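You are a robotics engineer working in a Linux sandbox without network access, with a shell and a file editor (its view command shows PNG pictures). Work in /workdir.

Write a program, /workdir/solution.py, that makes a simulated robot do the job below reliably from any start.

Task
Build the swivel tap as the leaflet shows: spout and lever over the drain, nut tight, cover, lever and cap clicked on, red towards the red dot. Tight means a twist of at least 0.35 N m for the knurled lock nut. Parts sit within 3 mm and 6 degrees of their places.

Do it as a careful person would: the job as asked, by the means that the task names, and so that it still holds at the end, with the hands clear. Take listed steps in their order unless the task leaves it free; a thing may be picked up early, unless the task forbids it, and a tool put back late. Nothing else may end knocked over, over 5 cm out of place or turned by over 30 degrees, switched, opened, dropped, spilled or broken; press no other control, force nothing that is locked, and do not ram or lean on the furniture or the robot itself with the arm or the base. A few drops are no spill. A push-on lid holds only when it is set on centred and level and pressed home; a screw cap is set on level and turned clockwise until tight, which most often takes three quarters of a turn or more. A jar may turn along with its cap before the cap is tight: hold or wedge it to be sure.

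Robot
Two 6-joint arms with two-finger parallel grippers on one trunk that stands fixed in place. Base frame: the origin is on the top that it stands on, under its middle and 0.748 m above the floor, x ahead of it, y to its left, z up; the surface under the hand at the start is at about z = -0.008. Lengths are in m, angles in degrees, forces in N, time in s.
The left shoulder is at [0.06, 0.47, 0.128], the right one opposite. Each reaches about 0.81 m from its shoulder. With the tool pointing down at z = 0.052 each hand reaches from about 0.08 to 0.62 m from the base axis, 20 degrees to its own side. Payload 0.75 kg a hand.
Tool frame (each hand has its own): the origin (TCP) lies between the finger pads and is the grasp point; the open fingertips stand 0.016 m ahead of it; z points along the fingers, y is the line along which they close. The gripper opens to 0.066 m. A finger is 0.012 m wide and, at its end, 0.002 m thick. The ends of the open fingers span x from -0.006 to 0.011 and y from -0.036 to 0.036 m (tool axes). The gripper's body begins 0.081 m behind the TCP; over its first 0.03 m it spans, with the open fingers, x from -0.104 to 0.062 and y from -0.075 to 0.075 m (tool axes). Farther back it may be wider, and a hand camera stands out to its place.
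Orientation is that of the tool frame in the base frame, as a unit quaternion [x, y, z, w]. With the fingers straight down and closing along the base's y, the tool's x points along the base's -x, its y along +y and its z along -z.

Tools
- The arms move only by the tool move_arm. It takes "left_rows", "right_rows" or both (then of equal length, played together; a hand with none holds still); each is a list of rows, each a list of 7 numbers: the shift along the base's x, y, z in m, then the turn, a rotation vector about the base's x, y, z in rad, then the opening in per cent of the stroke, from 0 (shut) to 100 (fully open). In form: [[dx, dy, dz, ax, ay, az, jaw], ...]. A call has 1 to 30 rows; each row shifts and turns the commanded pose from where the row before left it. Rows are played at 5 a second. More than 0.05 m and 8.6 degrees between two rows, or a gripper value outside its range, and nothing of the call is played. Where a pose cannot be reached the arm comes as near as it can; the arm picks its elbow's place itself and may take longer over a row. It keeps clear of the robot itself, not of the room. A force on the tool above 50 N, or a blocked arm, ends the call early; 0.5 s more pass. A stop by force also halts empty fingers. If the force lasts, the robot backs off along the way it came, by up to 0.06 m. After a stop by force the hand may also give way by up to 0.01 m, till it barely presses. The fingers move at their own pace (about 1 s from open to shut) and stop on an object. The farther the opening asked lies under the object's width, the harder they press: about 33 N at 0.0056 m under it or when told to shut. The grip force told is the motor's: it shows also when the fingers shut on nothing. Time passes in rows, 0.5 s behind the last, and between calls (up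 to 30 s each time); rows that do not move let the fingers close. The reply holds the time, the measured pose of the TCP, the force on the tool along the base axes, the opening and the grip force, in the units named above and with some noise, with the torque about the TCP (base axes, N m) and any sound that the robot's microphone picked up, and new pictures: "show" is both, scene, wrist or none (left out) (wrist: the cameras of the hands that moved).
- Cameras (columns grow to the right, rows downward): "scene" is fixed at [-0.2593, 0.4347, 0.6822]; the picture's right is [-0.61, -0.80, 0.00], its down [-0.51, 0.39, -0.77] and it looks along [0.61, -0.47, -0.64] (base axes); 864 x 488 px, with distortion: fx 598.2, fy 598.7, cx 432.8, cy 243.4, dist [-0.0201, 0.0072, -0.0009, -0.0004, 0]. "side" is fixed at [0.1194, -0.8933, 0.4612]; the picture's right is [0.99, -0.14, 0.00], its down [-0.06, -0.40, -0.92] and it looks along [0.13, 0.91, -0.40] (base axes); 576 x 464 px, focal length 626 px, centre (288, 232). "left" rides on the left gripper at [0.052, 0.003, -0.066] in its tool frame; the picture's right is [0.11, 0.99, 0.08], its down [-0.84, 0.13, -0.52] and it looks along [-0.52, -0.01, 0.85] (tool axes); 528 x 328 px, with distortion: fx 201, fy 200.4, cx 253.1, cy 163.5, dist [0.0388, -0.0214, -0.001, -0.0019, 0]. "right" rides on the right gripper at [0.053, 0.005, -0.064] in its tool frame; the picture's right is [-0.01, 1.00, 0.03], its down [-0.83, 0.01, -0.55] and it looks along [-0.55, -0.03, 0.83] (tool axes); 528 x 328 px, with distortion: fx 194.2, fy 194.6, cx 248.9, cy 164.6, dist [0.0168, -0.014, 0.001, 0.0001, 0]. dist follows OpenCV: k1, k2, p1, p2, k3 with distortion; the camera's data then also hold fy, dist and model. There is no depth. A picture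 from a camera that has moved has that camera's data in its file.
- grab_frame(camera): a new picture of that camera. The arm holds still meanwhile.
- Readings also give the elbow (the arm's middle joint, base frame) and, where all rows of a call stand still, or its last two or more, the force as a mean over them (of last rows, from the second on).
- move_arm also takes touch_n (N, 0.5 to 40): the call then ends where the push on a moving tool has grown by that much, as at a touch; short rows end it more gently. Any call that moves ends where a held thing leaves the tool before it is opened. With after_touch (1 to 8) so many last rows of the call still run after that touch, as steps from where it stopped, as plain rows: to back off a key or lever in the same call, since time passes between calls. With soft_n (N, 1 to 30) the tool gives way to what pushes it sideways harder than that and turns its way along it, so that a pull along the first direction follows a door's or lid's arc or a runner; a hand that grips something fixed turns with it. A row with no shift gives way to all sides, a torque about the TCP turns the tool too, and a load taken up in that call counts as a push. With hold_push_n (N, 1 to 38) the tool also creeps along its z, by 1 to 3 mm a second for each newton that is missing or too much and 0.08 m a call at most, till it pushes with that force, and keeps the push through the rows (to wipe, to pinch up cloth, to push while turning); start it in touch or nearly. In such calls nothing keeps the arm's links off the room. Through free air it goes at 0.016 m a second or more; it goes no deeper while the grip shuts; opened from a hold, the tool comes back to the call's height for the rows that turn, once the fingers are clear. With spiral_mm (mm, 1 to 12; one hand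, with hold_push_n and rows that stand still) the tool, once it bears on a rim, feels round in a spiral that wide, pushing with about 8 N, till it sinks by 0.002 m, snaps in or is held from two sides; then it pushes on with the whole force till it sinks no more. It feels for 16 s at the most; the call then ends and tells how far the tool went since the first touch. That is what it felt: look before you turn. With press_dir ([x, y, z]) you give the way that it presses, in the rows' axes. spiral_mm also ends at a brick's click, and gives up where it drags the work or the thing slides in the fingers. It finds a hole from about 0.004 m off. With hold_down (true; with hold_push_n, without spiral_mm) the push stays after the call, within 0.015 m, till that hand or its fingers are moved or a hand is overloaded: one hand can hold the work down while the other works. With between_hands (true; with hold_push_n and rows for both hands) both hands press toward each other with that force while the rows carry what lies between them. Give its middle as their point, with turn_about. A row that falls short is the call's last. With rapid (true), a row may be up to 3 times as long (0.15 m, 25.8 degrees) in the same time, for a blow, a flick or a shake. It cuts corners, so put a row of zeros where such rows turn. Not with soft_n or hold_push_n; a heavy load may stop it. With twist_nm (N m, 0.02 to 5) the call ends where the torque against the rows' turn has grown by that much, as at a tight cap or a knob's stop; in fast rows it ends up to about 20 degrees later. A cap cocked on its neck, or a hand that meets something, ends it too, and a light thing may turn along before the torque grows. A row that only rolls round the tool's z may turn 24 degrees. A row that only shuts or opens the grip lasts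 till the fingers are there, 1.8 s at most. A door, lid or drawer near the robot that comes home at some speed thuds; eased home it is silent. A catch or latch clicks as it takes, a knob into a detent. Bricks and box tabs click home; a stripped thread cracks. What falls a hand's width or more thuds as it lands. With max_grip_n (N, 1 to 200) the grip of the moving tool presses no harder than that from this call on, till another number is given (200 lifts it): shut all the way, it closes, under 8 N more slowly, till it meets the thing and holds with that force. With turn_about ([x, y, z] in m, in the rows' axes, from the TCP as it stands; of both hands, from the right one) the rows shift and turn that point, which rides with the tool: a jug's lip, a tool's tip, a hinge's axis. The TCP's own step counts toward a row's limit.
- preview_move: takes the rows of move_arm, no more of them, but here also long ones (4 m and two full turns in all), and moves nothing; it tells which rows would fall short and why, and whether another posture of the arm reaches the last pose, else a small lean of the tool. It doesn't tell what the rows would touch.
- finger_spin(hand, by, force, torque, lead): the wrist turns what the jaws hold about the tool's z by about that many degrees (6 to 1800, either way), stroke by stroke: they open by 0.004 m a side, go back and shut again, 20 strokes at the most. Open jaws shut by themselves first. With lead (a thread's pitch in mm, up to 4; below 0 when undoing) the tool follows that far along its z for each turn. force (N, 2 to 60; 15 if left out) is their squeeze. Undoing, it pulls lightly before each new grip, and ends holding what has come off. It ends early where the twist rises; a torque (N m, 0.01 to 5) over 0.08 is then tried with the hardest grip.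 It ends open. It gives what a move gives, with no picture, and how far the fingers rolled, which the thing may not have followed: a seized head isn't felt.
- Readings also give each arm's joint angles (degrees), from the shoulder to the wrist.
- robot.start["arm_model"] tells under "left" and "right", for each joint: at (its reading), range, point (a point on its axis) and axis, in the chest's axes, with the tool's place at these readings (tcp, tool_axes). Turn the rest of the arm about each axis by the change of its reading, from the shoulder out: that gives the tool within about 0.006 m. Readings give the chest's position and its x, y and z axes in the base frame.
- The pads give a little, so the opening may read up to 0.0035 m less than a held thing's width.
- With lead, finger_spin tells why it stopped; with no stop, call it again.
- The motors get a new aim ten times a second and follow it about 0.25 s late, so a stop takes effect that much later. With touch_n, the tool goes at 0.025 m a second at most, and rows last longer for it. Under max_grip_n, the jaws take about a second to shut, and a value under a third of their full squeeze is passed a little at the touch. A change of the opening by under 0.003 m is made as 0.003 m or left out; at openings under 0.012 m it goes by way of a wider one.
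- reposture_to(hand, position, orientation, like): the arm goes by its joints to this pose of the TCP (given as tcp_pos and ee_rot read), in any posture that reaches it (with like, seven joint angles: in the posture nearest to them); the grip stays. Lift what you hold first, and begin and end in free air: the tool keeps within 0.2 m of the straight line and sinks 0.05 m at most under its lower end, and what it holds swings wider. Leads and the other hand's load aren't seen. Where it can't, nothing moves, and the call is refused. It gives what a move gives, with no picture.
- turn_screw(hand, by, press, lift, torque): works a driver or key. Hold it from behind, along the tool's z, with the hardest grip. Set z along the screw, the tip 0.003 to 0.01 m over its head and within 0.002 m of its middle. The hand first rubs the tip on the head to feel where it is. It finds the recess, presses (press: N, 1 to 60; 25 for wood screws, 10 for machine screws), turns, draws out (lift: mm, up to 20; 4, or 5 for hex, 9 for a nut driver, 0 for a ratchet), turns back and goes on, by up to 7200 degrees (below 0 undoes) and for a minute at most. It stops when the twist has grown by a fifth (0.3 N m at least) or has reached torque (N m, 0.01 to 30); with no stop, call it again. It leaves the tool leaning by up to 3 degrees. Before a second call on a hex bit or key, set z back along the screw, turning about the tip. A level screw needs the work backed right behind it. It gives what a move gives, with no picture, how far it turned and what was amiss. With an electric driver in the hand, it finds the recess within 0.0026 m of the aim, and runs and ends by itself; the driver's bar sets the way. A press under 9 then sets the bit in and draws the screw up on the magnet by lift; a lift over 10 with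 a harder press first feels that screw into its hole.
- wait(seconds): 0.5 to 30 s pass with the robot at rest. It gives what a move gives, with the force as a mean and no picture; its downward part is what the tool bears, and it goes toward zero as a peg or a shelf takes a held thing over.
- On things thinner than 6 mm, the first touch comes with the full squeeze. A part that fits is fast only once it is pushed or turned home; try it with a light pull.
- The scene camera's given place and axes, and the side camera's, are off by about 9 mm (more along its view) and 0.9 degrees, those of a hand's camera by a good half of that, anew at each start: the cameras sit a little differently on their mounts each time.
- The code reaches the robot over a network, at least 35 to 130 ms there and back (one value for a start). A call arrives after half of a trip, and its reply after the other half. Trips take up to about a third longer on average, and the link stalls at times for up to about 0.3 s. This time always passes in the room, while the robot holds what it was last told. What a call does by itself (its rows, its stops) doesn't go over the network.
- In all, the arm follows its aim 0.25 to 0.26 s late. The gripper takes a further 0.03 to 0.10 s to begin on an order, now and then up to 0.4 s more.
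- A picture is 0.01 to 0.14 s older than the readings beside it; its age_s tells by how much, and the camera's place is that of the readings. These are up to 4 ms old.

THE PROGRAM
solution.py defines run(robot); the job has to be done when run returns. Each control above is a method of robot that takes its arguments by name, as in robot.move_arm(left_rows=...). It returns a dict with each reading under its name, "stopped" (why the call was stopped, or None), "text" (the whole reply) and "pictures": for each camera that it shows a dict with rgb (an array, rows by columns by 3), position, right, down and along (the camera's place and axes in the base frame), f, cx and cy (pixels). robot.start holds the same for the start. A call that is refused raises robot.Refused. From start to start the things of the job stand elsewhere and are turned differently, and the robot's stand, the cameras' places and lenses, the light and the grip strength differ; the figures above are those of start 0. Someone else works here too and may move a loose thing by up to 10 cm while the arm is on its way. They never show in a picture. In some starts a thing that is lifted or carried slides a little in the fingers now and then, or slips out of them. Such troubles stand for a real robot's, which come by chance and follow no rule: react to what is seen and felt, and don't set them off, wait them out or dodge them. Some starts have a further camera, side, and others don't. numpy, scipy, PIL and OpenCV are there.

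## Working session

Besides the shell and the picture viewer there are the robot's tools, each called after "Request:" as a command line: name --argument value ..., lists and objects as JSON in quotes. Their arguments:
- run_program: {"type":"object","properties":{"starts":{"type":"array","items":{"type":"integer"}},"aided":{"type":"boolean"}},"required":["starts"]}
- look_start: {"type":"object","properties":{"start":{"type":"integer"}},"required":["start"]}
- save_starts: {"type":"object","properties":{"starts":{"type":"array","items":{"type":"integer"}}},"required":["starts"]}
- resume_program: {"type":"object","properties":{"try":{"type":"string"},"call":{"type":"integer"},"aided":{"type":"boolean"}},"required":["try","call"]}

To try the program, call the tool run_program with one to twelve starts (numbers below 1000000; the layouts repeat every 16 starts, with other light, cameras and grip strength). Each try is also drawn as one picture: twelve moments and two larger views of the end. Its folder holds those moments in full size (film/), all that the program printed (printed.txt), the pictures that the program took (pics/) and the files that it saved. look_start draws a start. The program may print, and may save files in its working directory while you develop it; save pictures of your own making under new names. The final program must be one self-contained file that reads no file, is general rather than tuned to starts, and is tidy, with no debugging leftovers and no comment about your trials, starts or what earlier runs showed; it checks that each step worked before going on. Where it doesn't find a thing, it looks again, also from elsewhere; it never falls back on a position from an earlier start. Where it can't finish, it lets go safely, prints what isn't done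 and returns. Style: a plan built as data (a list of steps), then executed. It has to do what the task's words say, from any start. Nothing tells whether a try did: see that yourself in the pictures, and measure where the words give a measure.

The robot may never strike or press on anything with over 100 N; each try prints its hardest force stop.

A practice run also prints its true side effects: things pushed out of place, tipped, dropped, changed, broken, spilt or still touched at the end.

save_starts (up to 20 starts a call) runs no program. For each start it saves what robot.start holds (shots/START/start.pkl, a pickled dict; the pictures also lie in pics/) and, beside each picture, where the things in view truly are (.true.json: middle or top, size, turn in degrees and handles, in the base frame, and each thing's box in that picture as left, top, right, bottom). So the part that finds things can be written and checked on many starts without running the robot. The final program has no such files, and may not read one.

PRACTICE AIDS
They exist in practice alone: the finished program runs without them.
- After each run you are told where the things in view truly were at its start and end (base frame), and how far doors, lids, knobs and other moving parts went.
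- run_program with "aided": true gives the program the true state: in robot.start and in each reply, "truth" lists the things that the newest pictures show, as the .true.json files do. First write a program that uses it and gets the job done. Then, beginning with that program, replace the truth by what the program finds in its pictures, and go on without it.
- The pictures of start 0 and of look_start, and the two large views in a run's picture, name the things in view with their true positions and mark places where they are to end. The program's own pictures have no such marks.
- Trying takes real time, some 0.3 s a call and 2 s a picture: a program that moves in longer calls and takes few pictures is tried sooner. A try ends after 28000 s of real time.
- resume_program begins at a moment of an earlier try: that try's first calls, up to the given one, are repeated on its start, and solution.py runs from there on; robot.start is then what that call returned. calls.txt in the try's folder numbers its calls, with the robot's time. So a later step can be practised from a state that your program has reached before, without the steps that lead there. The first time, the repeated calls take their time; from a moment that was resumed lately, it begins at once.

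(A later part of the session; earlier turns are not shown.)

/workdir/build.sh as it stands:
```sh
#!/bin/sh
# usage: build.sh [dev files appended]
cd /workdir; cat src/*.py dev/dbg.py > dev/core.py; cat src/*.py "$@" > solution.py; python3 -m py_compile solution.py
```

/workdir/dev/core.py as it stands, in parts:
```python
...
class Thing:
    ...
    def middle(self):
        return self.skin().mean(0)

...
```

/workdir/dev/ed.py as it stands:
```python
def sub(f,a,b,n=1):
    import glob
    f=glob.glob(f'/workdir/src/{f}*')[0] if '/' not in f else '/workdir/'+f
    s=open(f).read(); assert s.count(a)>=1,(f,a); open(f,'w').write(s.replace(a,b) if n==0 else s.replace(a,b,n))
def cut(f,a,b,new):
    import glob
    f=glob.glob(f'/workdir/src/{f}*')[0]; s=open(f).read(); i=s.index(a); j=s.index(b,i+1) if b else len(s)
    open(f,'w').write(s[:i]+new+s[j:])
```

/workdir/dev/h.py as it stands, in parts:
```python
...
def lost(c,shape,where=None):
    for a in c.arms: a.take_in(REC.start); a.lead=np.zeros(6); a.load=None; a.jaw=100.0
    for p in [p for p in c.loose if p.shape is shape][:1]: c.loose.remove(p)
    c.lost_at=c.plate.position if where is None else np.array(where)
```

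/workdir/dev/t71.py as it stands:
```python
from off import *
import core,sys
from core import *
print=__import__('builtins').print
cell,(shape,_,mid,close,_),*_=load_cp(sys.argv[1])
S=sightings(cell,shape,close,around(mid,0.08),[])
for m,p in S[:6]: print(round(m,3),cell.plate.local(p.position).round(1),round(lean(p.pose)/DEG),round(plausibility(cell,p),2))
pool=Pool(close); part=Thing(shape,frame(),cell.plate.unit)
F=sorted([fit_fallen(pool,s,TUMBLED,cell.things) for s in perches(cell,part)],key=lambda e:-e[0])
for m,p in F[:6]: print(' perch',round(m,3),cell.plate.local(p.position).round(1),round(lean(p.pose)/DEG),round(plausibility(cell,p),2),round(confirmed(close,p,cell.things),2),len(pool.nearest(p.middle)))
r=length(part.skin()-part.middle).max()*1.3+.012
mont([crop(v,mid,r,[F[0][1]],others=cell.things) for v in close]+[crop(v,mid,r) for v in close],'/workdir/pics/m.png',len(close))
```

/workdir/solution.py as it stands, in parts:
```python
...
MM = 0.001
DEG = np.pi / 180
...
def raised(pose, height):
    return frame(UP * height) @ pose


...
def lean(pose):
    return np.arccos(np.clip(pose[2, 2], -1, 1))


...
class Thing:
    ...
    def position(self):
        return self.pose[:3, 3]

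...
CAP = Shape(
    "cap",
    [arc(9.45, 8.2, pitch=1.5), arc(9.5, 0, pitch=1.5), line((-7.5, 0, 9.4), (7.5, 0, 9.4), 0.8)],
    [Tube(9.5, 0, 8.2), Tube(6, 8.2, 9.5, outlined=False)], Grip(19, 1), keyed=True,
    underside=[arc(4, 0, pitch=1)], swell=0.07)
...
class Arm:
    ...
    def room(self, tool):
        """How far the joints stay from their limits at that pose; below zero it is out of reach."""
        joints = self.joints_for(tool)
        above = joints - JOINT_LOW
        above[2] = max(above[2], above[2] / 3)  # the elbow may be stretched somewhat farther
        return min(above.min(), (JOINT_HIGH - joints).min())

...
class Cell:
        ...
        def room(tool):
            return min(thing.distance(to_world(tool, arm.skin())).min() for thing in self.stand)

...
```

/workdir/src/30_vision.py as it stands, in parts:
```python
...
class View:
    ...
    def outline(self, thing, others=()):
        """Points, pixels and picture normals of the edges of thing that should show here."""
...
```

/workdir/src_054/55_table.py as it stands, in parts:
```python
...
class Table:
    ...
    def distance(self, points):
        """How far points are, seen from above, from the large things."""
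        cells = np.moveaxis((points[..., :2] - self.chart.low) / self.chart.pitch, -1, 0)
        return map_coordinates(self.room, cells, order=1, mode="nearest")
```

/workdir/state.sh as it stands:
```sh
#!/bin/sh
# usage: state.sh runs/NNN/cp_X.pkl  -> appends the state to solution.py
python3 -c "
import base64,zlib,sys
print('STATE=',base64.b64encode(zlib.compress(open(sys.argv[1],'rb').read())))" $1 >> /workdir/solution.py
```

View /workdir/pics/m.png

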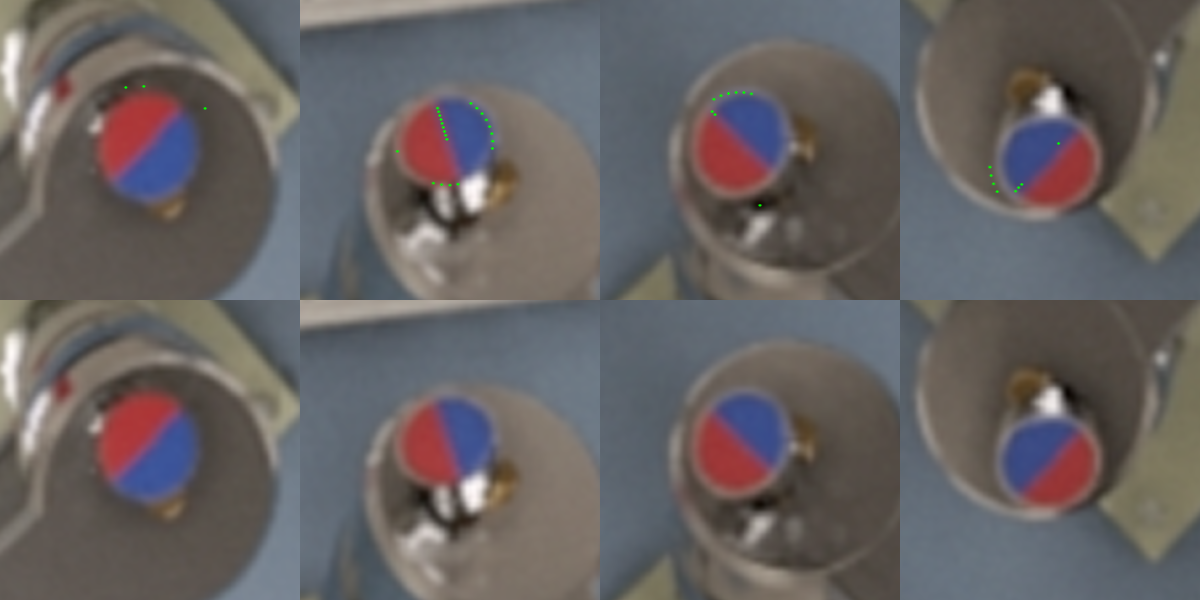

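```bash
cd /workdir/dev && cat ../src/55_table.py; sed -n 57,65p ../src/30_vision.py; PYTHONPATH=. python3 -c "
from ed import *
sub('65','''        for pixel in view.outline(thing)[1]:''','''        for pixel in view.outline(thing, cell.things_but(thing))[1]:''')
sub('60','''    @property
    def level(self)''','''    def things_but(self, part):
        return [thing for thing in self.things if thing is not part]

    @property
    def level(self)''')
sub('75','others = [thing for thing in cell.things if thing is not part]','others = cell.things_but(part)')
sub('82','others = [thing for thing in cell.things if thing is not part]','others = cell.things_but(part)')
sub('78','others = [thing for thing in cell.things if thing is not spout]','others = cell.things_but(spout)')
sub('80','*(thing for thing in cell.things if thing is not part)]','*cell.things_but(part)]')
"; cd ..; ./build.sh dev/dbg.py dev/h.py; cd dev; cat >> t71.py <<'E'
print('table',[round(float(cell.table.distance(p.middle[None])[0])*1e3) for m,p in S[:6]],[p.middle.round(3) for m,p in S[:1]])
E
for f in $(ls ../runs/059_start404/drop_* | head -2); do python3 t71.py $f | grep -v perch; done
```

```text
# ---------------------------------------------------------------- free space

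POLE = Shape("pole", [], [Tube(58, 0, 85), Tube(30, 85, 500)])
ARM_FOOT = Shape(
    "arm foot", [], [Block((-110, -105, -10), (105, 105, 15)), Tube(115, 0, 90), Tube(80, 0, 140)])


def table_pixels(view):
    """The pixels that have the hue and the brightness of the table top."""
    red, _, blue = np.log(cv2.GaussianBlur(view.rgb, (0, 0), 1.5) + 5).transpose(2, 0, 1)
    bluish = blue - red > np.percentile((blue - red)[view.mask > 0], 90) - 0.2
    return np.float32(bluish & (blue > np.median(blue[bluish & (view.mask > 0)]) - 0.5))


class Table:
    """The table's level, where it is bare and where large things stand that are not parts."""

    def __init__(self, views, level, known):
        self.level = level
        self.chart = chart = Chart((-0.1, -0.75), (0.8, 0.75), 10 * MM)
        votes = voters = 0
        for view in views:
            pixels = view.project(chart.points(level))
            votes = votes + view.shows(pixels) * view.sample(pixels, table_pixels(view))
            voters = voters + view.shows(pixels)
        bare = votes > 0.35 * voters
        for thing, height in itertools.product(known, (5 * MM, 25 * MM)):
            bare |= thing.distance(chart.points(level + height)) < 30 * MM
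        self.spots = chart.points(level)[distance_transform_edt(bare) * chart.pitch > 45 * MM]
        taken = binary_opening(~bare & (chart.places[..., 0] > 0.2), np.ones((4, 4)))
        self.room = (distance_transform_edt(~taken) - distance_transform_edt(taken)).T * chart.pitch

    def distance(self, points):
        """How far points are, seen from above, from the large things."""
        cells = np.moveaxis((points[..., :2] - self.chart.low) / self.chart.pitch, -1, 0)
        return map_coordinates(self.room, cells, order=1, mode="nearest")


    def outline(self, thing, others=()):
        """Points, pixels and picture normals of the edges of thing that should show here."""
        points, tangents = thing.edges(self.eye, others)
        pixels = self.project(points)
        along = self.project(points + tangents * 0.1 * MM) - pixels
        normals = along[:, ::-1] * [1, -1] / (length(along)[:, None] + 1e-12)
        shown = self.shows(pixels)
        return points[shown], pixels[shown], normals[shown]

0.601 [  2.9   9.9 147.4] 14 0.89
0.594 [  2.9   9.9 147.4] 14 0.89
0.583 [  2.8   9.3 147.5] 18 0.86
0.581 [  2.7   9.3 147.5] 18 0.86
0.567 [  2.8   9.1 147.7] 19 0.86
0.566 [  2.8   8.9 147.7] 20 0.85
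table [153, 153, 153, 153, 153, 153] [array([0.407, 0.052, 0.15 ])]
0.38 [ 228.3 -273.6   -4. ] 82 0.69
0.35 [ 226.4 -274.9    2.9] 81 0.63
0.301 [ 173.  -175.8   -0.7] 70 0.72
0.298 [ 172.9 -167.3   -1.6] 70 0.69
0.275 [ 181.9 -173.3    0.5] 111 0.62
0.258 [ 173.4 -161.3   -2.8] 65 0.63
table [-15, -14, 2, 1, 8, -1] [array([ 0.591, -0.225,  0.004])]
```

View /workdir/pics/m.png

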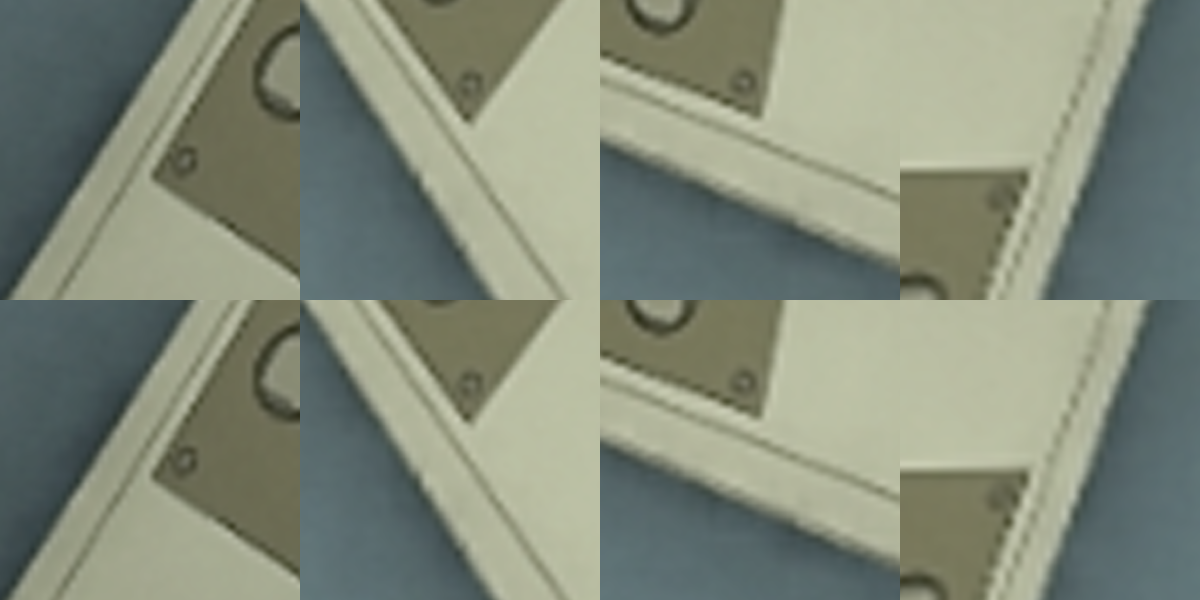

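```bash
cd /workdir/dev && PYTHONPATH=. python3 -c "
from ed import *
sub('65','''    levels = [cell.level, cell.plate.position[2]][:1''','''    clutter += (cell.table.distance(core) < 3 * MM).mean()
    levels = [cell.level, cell.plate.position[2]][:1''')
sub('77','room = min(arm.room(tool), arm.room(raised(tool, 60 * MM)))','room = min(arm.room(tool), arm.room(raised(tool, 45 * MM)))')
sub('77','lean(leg.goal) > 2 * DEG','lean(leg.goal) > 10 * DEG')
"; cd ..; ./build.sh dev/dbg.py dev/h.py; ./state.sh runs/055_start404/cp_518.pkl; cat >> solution.py <<'E'
def after(c): lost(c,CAP)
ATTEMPTS=2
E
```

```text
(no output)
```

Request:
resume_program --try "054_start404" --call 565 --aided true

```text
start 404: the program ran to its end; ended at 1290 s after 89 calls; force stops 0; side effects: none; picture: runs/060_start404/film.png
truly, at the start (base frame, m): slide ring middle [0.157, -0.034, 0.001], turned 33.0 degrees; chrome spout middle [0.234, 0.309, 0.016], turned 168.0 degrees; slide ring middle [0.319, 0.325, 0.001], turned 128.0 degrees; tap cartridge middle [0.478, 0.081, 0.025], turned 133.0 degrees; knurled lock nut middle [0.375, -0.282, 0.004], turned -115.0 degrees; dome cover middle [0.322, -0.098, 0.008], turned -18.0 degrees; tap lever middle [0.402, 0.156, 0.01], turned -36.0 degrees; index cap middle [0.139, -0.089, 0.001], turned -19.0 degrees; leaflet middle [0.658, -0.009, 0.138], turned -92.0 degrees; plumbing toolbox lid middle [0.699, 0.439, 0.16], turned to -0.0 degrees (shut 0.0, open 105.0)
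truly, at the end (base frame, m): slide ring middle [0.404, 0.043, 0.088], turned -124.0 degrees; chrome spout middle [0.353, 0.048, 0.065], turned -95.0 degrees; slide ring middle [0.403, 0.044, 0.043], turned -124.0 degrees; dome cover middle [0.403, 0.044, 0.103], turned 7.0 degrees; tap lever middle [0.374, 0.046, 0.13], turned -96.0 degrees; index cap middle [0.403, 0.043, 0.143], turned -94.0 degrees
truly, parts that move: plumbing toolbox lid turns from 0 (shut) to 105 (open) degrees: -0 at the start, -0 to -0 on the way, -0 at the end
calls 606 t 144
   TRUE ring z34.2, spout z40.6 a0 t1, ring z82.5, cover z91.0, lever z117.9 a-1, cap z141.4 a1
```

```bash
cd /workdir && grep -v " tap \|  own\|press\|swing\|roll" runs/060_start404/log.txt | cut -c1-125 | head -50
```

```text
checkpoint 518 12
[525] guess 0.538 [0.4072 0.0519 0.1487] 20.2
[533] close 0.613 [0.4065 0.0507 0.1444] 14.8 true-est [ 0.  1. -6.] yaw 2 tilt 19
[533] == cap left 3.4 True -10
[535] measure cap [1.5 3.5 2.9 | 0.0 -0.0 2.3] 0.70/81 lean 0.0 true-est [-1. -2. -9.] yaw 0 tilt 19
[537] measure cap [-1.6 1.7 1.8 | -0.0 -0.0 1.0] 0.62/82 lean 0.0 true-est [-0. -3. -8.] yaw -1 tilt 19
[544] closed [-0.3 0.4 -0.4 | 0.0 0.1 -0.2] l w17.5 g32 F[ 1. -0.  1.]
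[546] colour -2 21
[546] load cap [1.1 0.5 -1.4 | -0.0 0.0 -0.1] 0.65/52 lean 0.4 true-est [-0.  0. -5.] yaw -1 tilt 17 l w17.5 g32 F[ 3. -2.  2
[547] posts 18 0.287
[550] colour -1.25 21
[550] load cap [0.2 0.1 0.1 | -0.0 0.0 0.0] 0.65/52 lean 0.3 true-est [-0.  0. -5.] yaw -1 tilt 17 l w17.5 g32 F[ 5. -6.  4.]
[550] colour 0 0
[555] over [0.4 0.1 3.2 | -0.1 -0.2 0.0] l w17.5 g31 F[ 5. -5.  3.]
[556] touch [-0.2 1.2 -1.2 | 0.1 -0.0 0.0] l w17.5 g32 F[ 6. -8.  4.]
[557] slid [-0.6 1.3 -1.1 | 0.2 0.1 0.0] l w17.1 g32 F[ 2. -3.  0.]
[558] level [-1.4 1.6 -1.4 | 0.3 0.3 0.1] l w17.1 g32 F[-1.  2.  0.]
[559] in [-0.4 1.1 -1.3 | -0.1 0.1 0.0] l w17.1 g32 F[ 6. -6.  8.]
[560] down 1.5 0 [-0.0 1.0 6.0 | -0.3 -0.1 0.0] l w17.1 g32 F[ 4. -4.  5.] [0. 0. 0.]
[561] down 4.5 1 [6.8 9.3 3.2 | 0.4 0.0 1.2] l w17.1 g32 F[ 3. -1.  7.] [ 0. -0.  0.]
[562] down 5.49 0 [7.0 8.2 3.7 | 0.3 -0.4 1.7] l w17.1 g32 F[0. 6. 4.] [-0.004  -0.0058  0.    ]
[563] down 8.49 1 [2.8 5.7 3.8 | 0.1 -0.3 1.7] l w17.1 g32 F[1. 4. 9.] [-0.006 -0.006  0.   ]
[564] down 11.5 2 [2.3 5.1 3.7 | 0.2 -0.4 1.5] l w17.1 g32 F[ 3.  3. 11.] [-0.006 -0.006  0.   ]
[565] down 14.5 3 [1.9 4.4 3.8 | 0.3 -0.2 1.3] l w17.1 g32 F[ 5. -4. 15.] [-0.006 -0.006  0.   ]
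   [566]>> heard: snap
[566] down 17.5 4 [0.5 1.7 0.4 | 0.2 -0.1 1.1] l w16.7 g32 F[ 8. -5. 13.] [-0.006 -0.006  0.   ]
[571] SEAT cap [0.1 -0.2 0.5 | 0.0 -0.0 0.7] 0.72/162 lean 0.0 true-est [ 0.  1. -2.] yaw 1 tilt 0
DONE set the cap on, red towards the red dot 571 97
   TRUE ring z34.2, spout z40.6 a0 t1, ring z82.5, cover z91.0, lever z117.9 a-1, cap z141.4 a1
checkpoint 572 13
[575] top cap [0.5 -0.6 0.0 | 0.0 0.0 0.0] 0.81/81 lean 0.0 true-est [-0.  2. -2.] yaw 1 tilt 0 143
[575] twist 0.95 True
[591] top cap [0.6 -0.9 -0.0 | 0.0 0.0 0.0] 0.88/81 lean 0.0 true-est [-0.  2. -2.] yaw 1 tilt 0 143
[591] twist 0.948 True
DONE click the cap home 591 123
   TRUE ring z34.2, spout z40.6 a0 t1, ring z82.5, cover z91.0, lever z117.9 a-1, cap z141.4 a1
checkpoint 592 14
DONE see that the spout is still over the drain 602 138
   TRUE ring z34.2, spout z40.6 a0 t1, ring z82.5, cover z91.0, lever z117.9 a-1, cap z141.4 a1
checkpoint 603 15
DONE take the hands clear 605 142
   TRUE ring z34.2, spout z40.6 a0 t1, ring z82.5, cover z91.0, lever z117.9 a-1, cap z141.4 a1
calls 606 t 144
   TRUE ring z34.2, spout z40.6 a0 t1, ring z82.5, cover z91.0, lever z117.9 a-1, cap z141.4 a1
```

```bash
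cd /workdir && ls && cat build.sh && cat release.py && wc -l src/* && ls runs | tail -20
```

```text
__pycache__
build.sh
dev
log.txt
mont.py
pics
release.py
release_054.py
runs
shots
solution.py
src
src_054
start0
state.sh
#!/bin/sh
# usage: build.sh [dev files appended]
cd /workdir; cat src/*.py dev/dbg.py > dev/core.py; cat src/*.py "$@" > solution.py; python3 -m py_compile solution.py
"""src/*.py without trace calls -> solution.py"""
import ast,glob,py_compile
s=''.join(open(f).read().rstrip('\n')+'\n\n\n' for f in sorted(glob.glob('/workdir/src/*.py'))).rstrip('\n')+'\n'
drop=set()
for n in ast.walk(ast.parse(s)):
    if isinstance(n,ast.Expr) and isinstance(n.value,ast.Call) and getattr(n.value.func,'id','')=='trace': drop|=set(range(n.lineno,n.end_lineno+1))
s=''.join(l for i,l in enumerate(s.splitlines(True),1) if i not in drop)
assert 'trace' not in s and 'truth' not in s
open('/workdir/solution.py','w').write(s); py_compile.compile('/workdir/solution.py',doraise=True)
for i,l in enumerate(s.split('\n'),1):
    if len(l)>100: print('long',i,l.strip()[:50])
print(s.count('\n'),'lines')
   123 src/10_geometry.py
   304 src/20_shapes.py
   234 src/30_vision.py
   233 src/40_arm.py
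    64 src/50_calib.py
    38 src/55_table.py
   141 src/57_finding.py
    88 src/58_tumbled.py
   214 src/60_cell.py
   125 src/65_search.py
   107 src/70_grasps.py
   149 src/75_picking.py
   135 src/77_righting.py
    76 src/78_spout.py
   215 src/80_handling.py
    71 src/82_click.py
    83 src/85_nut.py
    88 src/90_plan.py
  2488 total
053_start316
053_start317
053_start318
053_start319
053_start322
054_start400
054_start401
054_start402
054_start403
054_start404
054_start405
054_start413
054_start414
055_start404
055_start413
056_start413
057_start413
058_start413
059_start404
060_start404
```

```bash
cd /workdir && cat src/10_geometry.py src/40_arm.py src/60_cell.py
```

```text
"""Builds the swivel tap of the leaflet.

The plate and the parts are known by their edges and are measured by fitting those edges to
the pictures. The plate serves as the target on which the arms' joint readings and camera
mounts are calibrated. Poses are 4 x 4 matrices in the base frame; lengths are in metres,
except those of shapes, which are nominal millimetres, scaled by the measured size of the kit.
"""
import itertools
from contextlib import suppress
from dataclasses import dataclass, replace
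from functools import cached_property

import cv2
import numpy as np
from scipy.ndimage import binary_opening, distance_transform_edt, map_coordinates, maximum_filter
from scipy.optimize import least_squares
from scipy.spatial.transform import Rotation

MM = 0.001
DEG = np.pi / 180
UP = np.array([0.0, 0.0, 1.0])


class Trouble(Exception):
    """A step did not go as it should."""


# ---------------------------------------------------------------- geometry

def turn(vector):
    return Rotation.from_rotvec(np.array(vector, float)).as_matrix()


def turn_of(matrix):
    return Rotation.from_matrix(matrix[:3, :3]).as_rotvec()


def about_x(angle):
    c, s = np.cos(angle), np.sin(angle)
    return np.array([[1, 0, 0], [0, c, -s], [0, s, c]])


def about_y(angle):
    c, s = np.cos(angle), np.sin(angle)
    return np.array([[c, 0, s], [0, 1, 0], [-s, 0, c]])


def about_z(angle):
    c, s = np.cos(angle), np.sin(angle)
    return np.array([[c, -s, 0], [s, c, 0], [0, 0, 1]])


def frame(position=(0, 0, 0), axes=np.eye(3)):
    pose = np.eye(4)
    pose[:3, :3] = axes
    pose[:3, 3] = position
    return pose


def inverse(pose):
    return frame(-pose[:3, :3].T @ pose[:3, 3], pose[:3, :3].T)


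def to_world(pose, points):
    return np.asarray(points) @ pose[:3, :3].T + pose[:3, 3]


def to_local(pose, points):
    return (np.asarray(points) - pose[:3, 3]) @ pose[:3, :3]


def raised(pose, height):
    return frame(UP * height) @ pose


def swung(pose, angle):
    return pose @ frame(axes=about_z(angle))


def step_pose(step):
    """The pose of a six-vector: shift, then rotation vector."""
    return frame(step[:3], turn(step[3:]))


def pose_step(pose):
    return np.r_[pose[:3, 3], turn_of(pose)]


def gap(pose, goal):
    """Shift and rotation vector, in base axes, that lead from pose to goal."""
    return np.r_[goal[:3, 3] - pose[:3, 3], turn_of(goal[:3, :3] @ pose[:3, :3].T)]


def between(pose, goal, share):
    step = gap(pose, goal) * share
    return frame(pose[:3, 3] + step[:3], turn(step[3:]) @ pose[:3, :3])


def heading(pose):
    return np.arctan2(pose[1, 0], pose[0, 0])


def lean(pose):
    return np.arccos(np.clip(pose[2, 2], -1, 1))


def wrap(angle):
    return (angle + np.pi) % (2 * np.pi) - np.pi


def length(vectors):
    return np.linalg.norm(vectors, axis=-1)


def spread(shift_mm, turn_deg):
    """A six-vector from millimetres and degrees, each one number or three."""
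    return np.r_[np.ones(3) * shift_mm * MM, np.ones(3) * turn_deg * DEG]


def lattice(*axes):
    return np.stack(np.meshgrid(*axes, indexing="ij"), -1).reshape(-1, len(axes))


# ---------------------------------------------------------------- arms

UPPER_ARM, ELBOW_SET = np.hypot(0.3, 0.06), np.arctan2(0.06, 0.3)
FOREARM, HAND = 0.3, 0.1998
JOINT_LOW = np.array([-170, -95, 30, -100, 12, -171]) * DEG
JOINT_HIGH = np.array([170, 67, 165, 100, 123, 171]) * DEG
FRICTION = np.array([0.33, 0.6, 0.38, 0.18, 0.1, 0.36]) * DEG  # how far a joint trails its aim
STICKING = np.array([0.24, 0.55, 0.22, 0.08, 0.03, 0.26]) * DEG  # the same for a small nudge
STIFFNESS = np.array([43.0, 265.0, 227.0, 78.0, 37.0, 10.0])  # N m a radian
STROKE = 0.066


class Blocked(Trouble):
    """A move ended early."""


def sag(joints):
    """How far gravity draws the joints from their aim."""
    upper, fore = np.sin(joints[1] + ELBOW_SET), np.sin(joints[1] + joints[2])
    return np.array([0, 1.1 * upper + 0.56 * fore, 0.5 * fore, 0, 0, 0]) * DEG


class Arm:
    """One arm. Joints are as its motors read them; tool poses are corrected by the calibration."""

    def __init__(self, robot, name):
        self.robot, self.name = robot, name
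        start = robot.start
        self.shoulder = np.add(start["arm_model"][name]["point"][1], start["chest position"])
        self.offsets, self.shift = np.zeros(6), np.zeros(3)
        self.lead = np.zeros(6)  # how far the aim is ahead of each joint, within its friction
        self.jaw = 100.0
        self.load = None  # what it holds, with its pose in the tool frame
        self.snapped = False
        self.gentle = False  # whether the squeeze is limited
        self.mishaps = []  # tool poses at which something went wrong
        self.take_in(start)
        self.told_mount = inverse(self.chain(self.joints)) @ View(start["pictures"][name]).pose
        self.mount = self.told_mount

    def chain(self, joints):
        waist = about_z(joints[0])
        upper = waist @ about_y(joints[1] + ELBOW_SET)
        fore = waist @ about_y(joints[1] + joints[2])
        hand = fore @ about_z(joints[3]) @ about_y(joints[4]) @ about_z(joints[5])
        reach = upper[:, 2] * UPPER_ARM + fore[:, 2] * FOREARM + hand[:, 2] * HAND
        return frame(self.shoulder + reach, hand)

    def unchain(self, pose):
        wrist = pose[:3, 3] - pose[:3, 2] * HAND - self.shoulder
        cosine = (wrist @ wrist - UPPER_ARM ** 2 - FOREARM ** 2) / (2 * UPPER_ARM * FOREARM)
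        bend = np.arccos(np.clip(cosine, -1, 1))
        waist = np.arctan2(wrist[1], wrist[0])
        upper = (np.arctan2(length(wrist[:2]), wrist[2])
                 - np.arctan2(FOREARM * np.sin(bend), UPPER_ARM + FOREARM * np.cos(bend)))
        hand = (about_z(waist) @ about_y(upper + bend)).T @ pose[:3, :3]
        return np.array([waist, upper - ELBOW_SET, bend + ELBOW_SET,
                         np.arctan2(hand[1, 2], hand[0, 2]), np.arccos(np.clip(hand[2, 2], -1, 1)),
                         np.arctan2(hand[2, 1], -hand[2, 0])])

    def tool_at(self, joints):
        return frame(self.shift) @ self.chain(joints + self.offsets)

    def joints_for(self, tool):
        joints = self.unchain(frame(-self.shift) @ tool) - self.offsets
        return np.r_[joints[:5], wrap(joints[5])]

    def room(self, tool):
        """How far the joints stay from their limits at that pose; below zero it is out of reach."""
        joints = self.joints_for(tool)
        above = joints - JOINT_LOW
        above[2] = max(above[2], above[2] / 3)  # the elbow may be stretched somewhat farther
        return min(above.min(), (JOINT_HIGH - joints).min())

    def bearing(self, place):
        """Level axes whose x points from the shoulder toward place."""
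        return about_z(np.arctan2(place[1] - self.shoulder[1], place[0] - self.shoulder[0]))

    def within_reach(self, tool):
        """That pose, with the fingers leaning outward as far as it takes to reach it."""
        lean_out = turn(-DEG * self.bearing(tool[:3, 3])[:, 1])
        for _ in range(25):
            if self.joints_for(tool)[2] < JOINT_LOW[2]:
                tool = frame(tool[:3, 3], lean_out @ tool[:3, :3])
        return tool

    @property
    def tool(self):
        return self.tool_at(self.joints)

    @property
    def held(self):
        return self.load.at(self.tool @ self.load.pose)

    @property
    def fingers(self):
        return Thing(finger_blocks(self.width), self.tool, MM)

    def skin(self):
        """Points on the hand and on what it holds, in the tool frame."""
        loads = [self.load.world(self.load.shape.skin())] if self.load else []
        return np.vstack([hand_skin(self.width), *loads])

    def jacobian(self, point):
        """The motion of a pose that rides with the tool, for a turn of each joint."""
        here = self.tool @ point
        return np.stack([gap(here, self.tool_at(self.joints + nudge) @ point) / 1e-5
                         for nudge in 1e-5 * np.eye(6)], 1)

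    def take_in(self, reply):
        def reading(key):
            return np.array(reply[f"{self.name}_{key}"], float)

        axes = Rotation.from_quat(reading("ee_rot")).as_matrix()
        self.joints = self.unchain(frame(reading("tcp_pos"), axes))
        self.width, self.squeeze = float(reading("width")), float(reading("finger_force"))
        self.force, self.torque = reading("wrist_force"), reading("wrist_torque")
        return reply

    def call(self, control, **arguments):
        """Uses a control of the robot and listens for a part snapping home or popping off."""
        try:
            reply = control(**arguments)
        except self.robot.Refused as refusal:
            raise Trouble(f"the robot refused: {refusal}") from None
        heard = reply["text"].partition("heard:")[2].partition("\n")[0]
        if "snap" in heard or "pop" in heard:
            self.snapped = heard.rfind("snap") > heard.rfind("pop")
        return reply

    def view_of(self, picture):
        view = View(picture)
        view.arm, view.width = self, self.width
        view.joints = self.joints = self.unchain(view.pose @ inverse(self.told_mount))
        self.correct(view)
        return view

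    def correct(self, view):
        """Gives a view of this hand the pose and mask that the present calibration implies."""
        tool = self.tool_at(view.joints)
        view.pose = tool @ self.mount
        view.mask[3:-3, 3:-3] = 1
        view.mask_fingers(tool)

    def look(self):
        reply = self.call(self.robot.grab_frame, camera=self.name)
        return self.view_of(reply["pictures"][self.name])

    def send(self, steps, **options):
        """Plays six-vector steps as rows."""
        rows = []
        for step in steps:
            pieces = int(max(length(step[:3]) / (49 * MM), length(step[3:]) / (8.5 * DEG))) + 1
            rows += [[*map(float, step / pieces), float(self.jaw)]] * pieces
        for first in range(0, len(rows), 30):
            chunk = {f"{self.name}_rows": rows[first:first + 30]}
            reply = self.take_in(self.call(self.robot.move_arm, **chunk, **options))
            if reply["stopped"]:
                self.lead = np.zeros(6)
                raise Blocked(reply["stopped"])
            if "robot's body" in reply["text"]:
                raise Blocked(f"the {self.name} arm would meet the robot itself")

    def aim_through(self, aims, **options):
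        """Leads the motors' aim through these joint values, from where it is now."""
        poses = [self.chain(aim - sag(aim)) for aim in [self.joints + self.lead, *aims]]
        self.send([gap(a, b) for a, b in zip(poses, poses[1:])], **options)
        self.lead = aims[-1] - self.joints

    def follow(self, path, **options):
        """Follows joint values with the aim leading by the friction, then lets the joints rest."""
        aims, lead, last = [], self.lead.clip(-FRICTION, FRICTION), self.joints
        for joints in path:
            lead = np.where(np.abs(joints - last) > 1e-5, np.sign(joints - last) * FRICTION, lead)
            aims.append(joints + lead)
            last = joints
        self.aim_through(aims + [aims[-1]] * 2 + [last], **options)
        self.lead = (0.3 * self.lead).clip(-FRICTION, FRICTION)

    def straight(self, start, goal, pace):
        """Joint values along a straight line of the tool, pace metres apart."""
        step = gap(start, goal)
        count = int(max(length(step[:3]) / pace, length(step[3:]) / (5 * DEG))) + 1
        poses = [between(start, goal, (row + 1) / count) for row in range(count)]
        if min(map(self.room, poses)) < min(self.room(start), 0) - 3 * DEG:
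            raise Trouble(f"the {self.name} arm cannot reach {np.round(goal[:3, 3], 3)}")
        return [self.joints_for(pose) for pose in poses]

    def sweep(self, start, goal, pace):
        """Joint values along a straight line of the joints."""
        way = length(self.tool_at(goal)[:3, 3] - self.tool_at(start)[:3, 3])
        change = np.abs(goal - start)
        swing = change[[0, 3, 5]].sum() + abs((goal - start)[[1, 2, 4]].sum())
        count = int(max(way / pace, swing / (6 * DEG), change[:3].max() / (3.5 * DEG))) + 1
        return list(np.linspace(start, goal, count + 1)[1:])

    def move(self, goal, pace=15 * MM, **options):
        self.follow(self.straight(self.tool, goal, pace), **options)

    def rise(self, height):
        self.move(self.within_reach(raised(self.tool, height)), 10 * MM)

    def settle(self, goal, tolerance, point=np.eye(4), tries=8):
        """Nudges the joints until a pose that rides with the tool is at goal."""
        wanted = self.joints_for(goal @ inverse(point))
        for _ in range(tries):
            rest = gap(self.tool @ point, goal) / tolerance
            propped = rest[2] < -1 and self.force[2] > 9
            if np.abs(rest).max() < 1 or propped:
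                break
            miss = wanted - self.joints
            self.aim_through([wanted + STICKING * np.tanh(miss / (0.08 * DEG))] * 2 + [wanted])
            self.lead = (0.5 * self.lead).clip(-FRICTION, FRICTION)

    def guide(self, poses, point, forces, **options):
        """Leads a pose that rides with the tool through poses while it presses with forces."""
        path = np.array([self.joints_for(pose @ inverse(point)) for pose in poses])
        course = np.diff(path, axis=0, prepend=[self.joints])
        strain = forces @ self.jacobian(point)[:3] / STIFFNESS
        self.aim_through(list(path + FRICTION * np.tanh(course / (0.05 * DEG)) + strain), **options)

    def ease(self):
        """Takes the push off."""
        self.aim_through(np.linspace(self.joints + self.lead, self.joints, 5)[1:])
        self.lead = self.lead.clip(-FRICTION, FRICTION)

    def set_jaw(self, width):
        """Moves the fingers to that width, with no limit on their squeeze."""
        self.jaw = float(np.clip(100 * width / STROKE, 0, 100))
        self.send(np.zeros((2, 6)), **({"max_grip_n": 200} if self.gentle else {}))
        self.gentle = False


# ---------------------------------------------------------------- the work place

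DOWN = np.diag([-1.0, 1.0, -1.0])
SURVEY = [(0.30, 0.45, -90), (0.38, 0.30, 0), (0.26, 0.30, 0), (0.16, 0.30, -90),
          (0.13, 0.20, 0), (0.24, 0.18, -90)]  # x, y and heading of the left hand
PLATE_VIEWS = [(0, 40, 0, 0.40), (0, 20, 25, 0.31), (-70, 20, 0, 0.28), (-140, 25, 0, 0.28),
               (0, 10, 0, 0.27), (140, 25, 0, 0.28), (70, 20, 0, 0.28), (0, 20, -25, 0.31)]
WHOLE_TABLE = (-0.08, -0.62), (0.64, 0.62)


def hand_axes(arm, place, roll, outward=0.0, sideways=0.0):
    """Fingers down over place, rolled and leaning with respect to the line from the shoulder."""
    return arm.bearing(place) @ turn([sideways, -outward, 0]) @ about_z(roll) @ DOWN


def viewpoint(arm, target, axes, distance):
    """The tool pose with these axes whose camera sees target past the fingertips."""
    sight = np.array([-0.2, 0.0, 0.98]) * distance
    return frame(target - axes @ (arm.mount[:3, 3] + sight), axes)


class Cell:
    """The arms and what is known of the things around them."""

    def __init__(self, robot):
        self.robot = robot
        self.arms = [Arm(robot, "left"), Arm(robot, "right")]
        self.stand = [Thing(POLE, frame(), MM)]
        self.stand += [Thing(ARM_FOOT, frame(arm.shoulder * [1, 1, 0]), MM) for arm in self.arms]
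        self.plate = self.table = self.lost_at = None
        self.red_side = 1
        self.loose, self.built = [], []

    @property
    def things(self):
        return [self.plate, *self.built, *self.loose]

    def things_but(self, part):
        return [thing for thing in self.things if thing is not part]

    @property
    def level(self):
        """The height of the table top."""
        return self.plate.position[2] - PLATE_THICKNESS * self.plate.unit

    def mislay(self, part):
        """Forgets a loose part, so that it is looked for afresh."""
        self.loose.remove(part)
        self.lost_at = part.position

    def clearance(self, points, but=()):
        """For each set of points, the gap to the nearest known thing."""
        gaps = [thing.distance(points) for thing in self.things + self.stand if thing not in but]
        return np.min(gaps, 0).min(-1)

    def is_free(self, points):
        return not self.table or (self.clearance(points) > 20 * MM and np.maximum(
            self.table.distance(points), points[:, 2] - 0.22).min() > 0)

    def lack_of_room(self, arm, path):
        """By how much the hand comes too near to things along these joint values."""
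        skin = arm.skin()
        points = np.array([to_world(arm.tool_at(joints), skin) for joints in path])
        gaps = np.minimum(self.clearance(points), points[..., 2].min(1) - self.table.level)
        over = np.maximum(self.table.distance(points), points[..., 2] - 0.22).min(1)
        return max(min(22 * MM, 0.8 * gaps[0], 0.8 * gaps[-1]) - gaps.min(), 8 * MM - gaps.min(),
                   min(0, over[0], over[-1]) - 15 * MM - over.min())

    def travel(self, arm, goal):
        """Takes the hand to goal: up as far as needed, across and down.

        Where the direct way is barred, the arm swings round before or after it stretches.
        """
        if not self.table:
            return arm.follow(arm.sweep(arm.joints, arm.joints_for(goal), 30 * MM))
        start, best = arm.tool, None
        for route, height in itertools.product(range(3), np.arange(0.09, 0.33, 0.035)):
            ends = [arm.within_reach(raised(pose, max(height - pose[2, 3], 0)))
                    for pose in (start, goal)]
            if best and min(map(arm.room, ends)) < -3 * DEG:
                continue
            first, last = map(arm.joints_for, ends)
            corner = [[], [np.r_[last[0], first[1:]]], [np.r_[first[0], last[1:]]]][route]
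            stops = [first, *corner, last]
            path = sum((arm.sweep(a, b, 30 * MM) for a, b in zip(stops, stops[1:])), [])
            lack = self.lack_of_room(arm, [first, *path])
            if not best or lack < best[0] - 3 * MM * bool(route):
                best = lack, ends, path
            if best[0] <= 0:
                break
        _, ends, path = best
        arm.follow(arm.straight(start, ends[0], 20 * MM) + path
                   + arm.straight(ends[1], goal, 20 * MM))

    def back_away(self, arm):
        """Lifts a hand that is too near the robot itself the way that gives it the most room."""
        def room(tool):
            return min(thing.distance(to_world(tool, arm.skin())).min() for thing in self.stand)

        if room(arm.tool) < 10 * MM:
            ways = lattice((-30, 0, 30), (-30, 0, 30), [30]) * MM
            goals = [frame(way) @ arm.tool for way in ways]
            arm.move(max(goals, key=lambda goal: room(goal) + min(arm.room(goal), 0)))

    def park(self, arm):
        goal = frame((0.27, np.sign(arm.shoulder[1]) * 0.46, 0.28), DOWN)
        if length(gap(arm.tool, goal)[:3]) > 30 * MM:
            self.travel(arm, goal)

    def clear(self):
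        """Takes both hands well away from the tap."""
        for arm in self.arms:
            self.travel(arm, frame((0.28, np.sign(arm.shoulder[1]) * 0.29, 0.29), DOWN))

    def other(self, arm):
        return self.arms[arm is self.arms[0]]

    def nearer_arm(self, place):
        return min(self.arms, key=lambda arm: length(arm.shoulder - place))

    def nearer_hand(self, place):
        return min(self.arms, key=lambda arm: length((arm.tool[:3, 3] - place)[:2]))

    def on_axis(self, height):
        """The pose on the tap's axis that many nominal millimetres over the plate."""
        return raised(self.plate.pose, height * self.plate.unit)

    @property
    def top(self):
        """The height of the tap as built so far."""
        return max(thing.world(UP * thing.shape.height)[2] for thing in [self.plate, *self.built])

    @property
    def spout(self):
        return next((thing for thing in self.built if thing.shape is SPOUT), None)

    @property
    def swing(self):
        """The angle by which the spout on the tap points past the drain."""
        return heading(inverse(self.plate.pose) @ self.spout.pose) if self.spout else 0

    @property
    def snapped(self):
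        return any(arm.snapped for arm in self.arms)

    def fixed_views(self):
        names = [name for name in ("scene", "side") if name in self.robot.start["pictures"]]
        return [View(self.robot.grab_frame(camera=name)["pictures"][name]) for name in names]

    def look_over(self, arm, stations):
        """Views of an arm's own half of the table."""
        side, views = np.sign(arm.shoulder[1]), []
        for x, y, yaw in stations:
            self.travel(arm, frame((x, side * y, 0.26), about_z(side * yaw * DEG) @ DOWN))
            views.append(arm.look())
        return views

    def look_at(self, arm, place, angles):
        """Views of one place from several sides."""
        views = []
        for roll, outward, sideways, distance in angles:
            for farther, more in itertools.product((0, 0.04, 0.08), range(0, 40, 5)):
                axes = hand_axes(arm, place, roll * DEG, (outward + more) * DEG, sideways * DEG)
                goal = viewpoint(arm, place, axes, distance + farther)
                goal[2, 3] = max(goal[2, 3], 0.1 if self.table else 0.19)
                if arm.room(goal) > 3 * DEG and self.is_free(to_world(goal, arm.skin())):
                    self.travel(arm, goal)
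                    views.append(arm.look())
                    break
        return views

    def survey(self):
        """Finds the plate, calibrates the arms on it and finds the parts."""
        for arm in self.arms:
            self.park(arm)
        fixed, views = self.fixed_views(), []
        calibration = Calibration(self.arms)
        for arm in self.arms:
            own = self.look_over(arm, SURVEY)
            calibration.add_fingers(arm, own)
            for view in own:
                arm.correct(view)
            plates = (found[0].thing for found in map(find_plate, fixed + own) if found)
            calibration.plate = calibration.plate or next(plates, None)
            if not calibration.plate:
                raise Trouble("the plate with the tap's body is not in view")
            middle = calibration.plate.world([-50, 0, 0]) * [1, 1, 0]
            views += own + self.look_at(arm, middle, PLATE_VIEWS)
            self.park(arm)
        sides = []
        for view in views:
            if found := find_plate(view):
                calibration.add_plate(view, found[0])
                sides.append(found[1])
        calibration.solve()
        self.plate, self.red_side = calibration.plate, np.sign(sum(sides))
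        for view in views:
            view.arm.correct(view)
        self.take_stock(views, WHOLE_TABLE)
        self.table = Table(views, self.level, self.things)

    def take_stock(self, views, area):
        """Adds those parts of the kit that are missing and show in the views."""
        pool, chart = Pool(views), Chart(*area, 2 * MM)
        for least, shape in itertools.product((0.35, 0.25), KIT):
            if [thing.shape for thing in self.things].count(shape) < KIT.count(shape):
                found = pool.candidates(shape, chart, self.level, self.plate.unit,
                                        self.things + self.stand)
                merit, part = best_of(found)
                trace("stock", shape.name, float(merit), part and truth_of(part))
                if merit > least:
                    self.loose.append(part)
```

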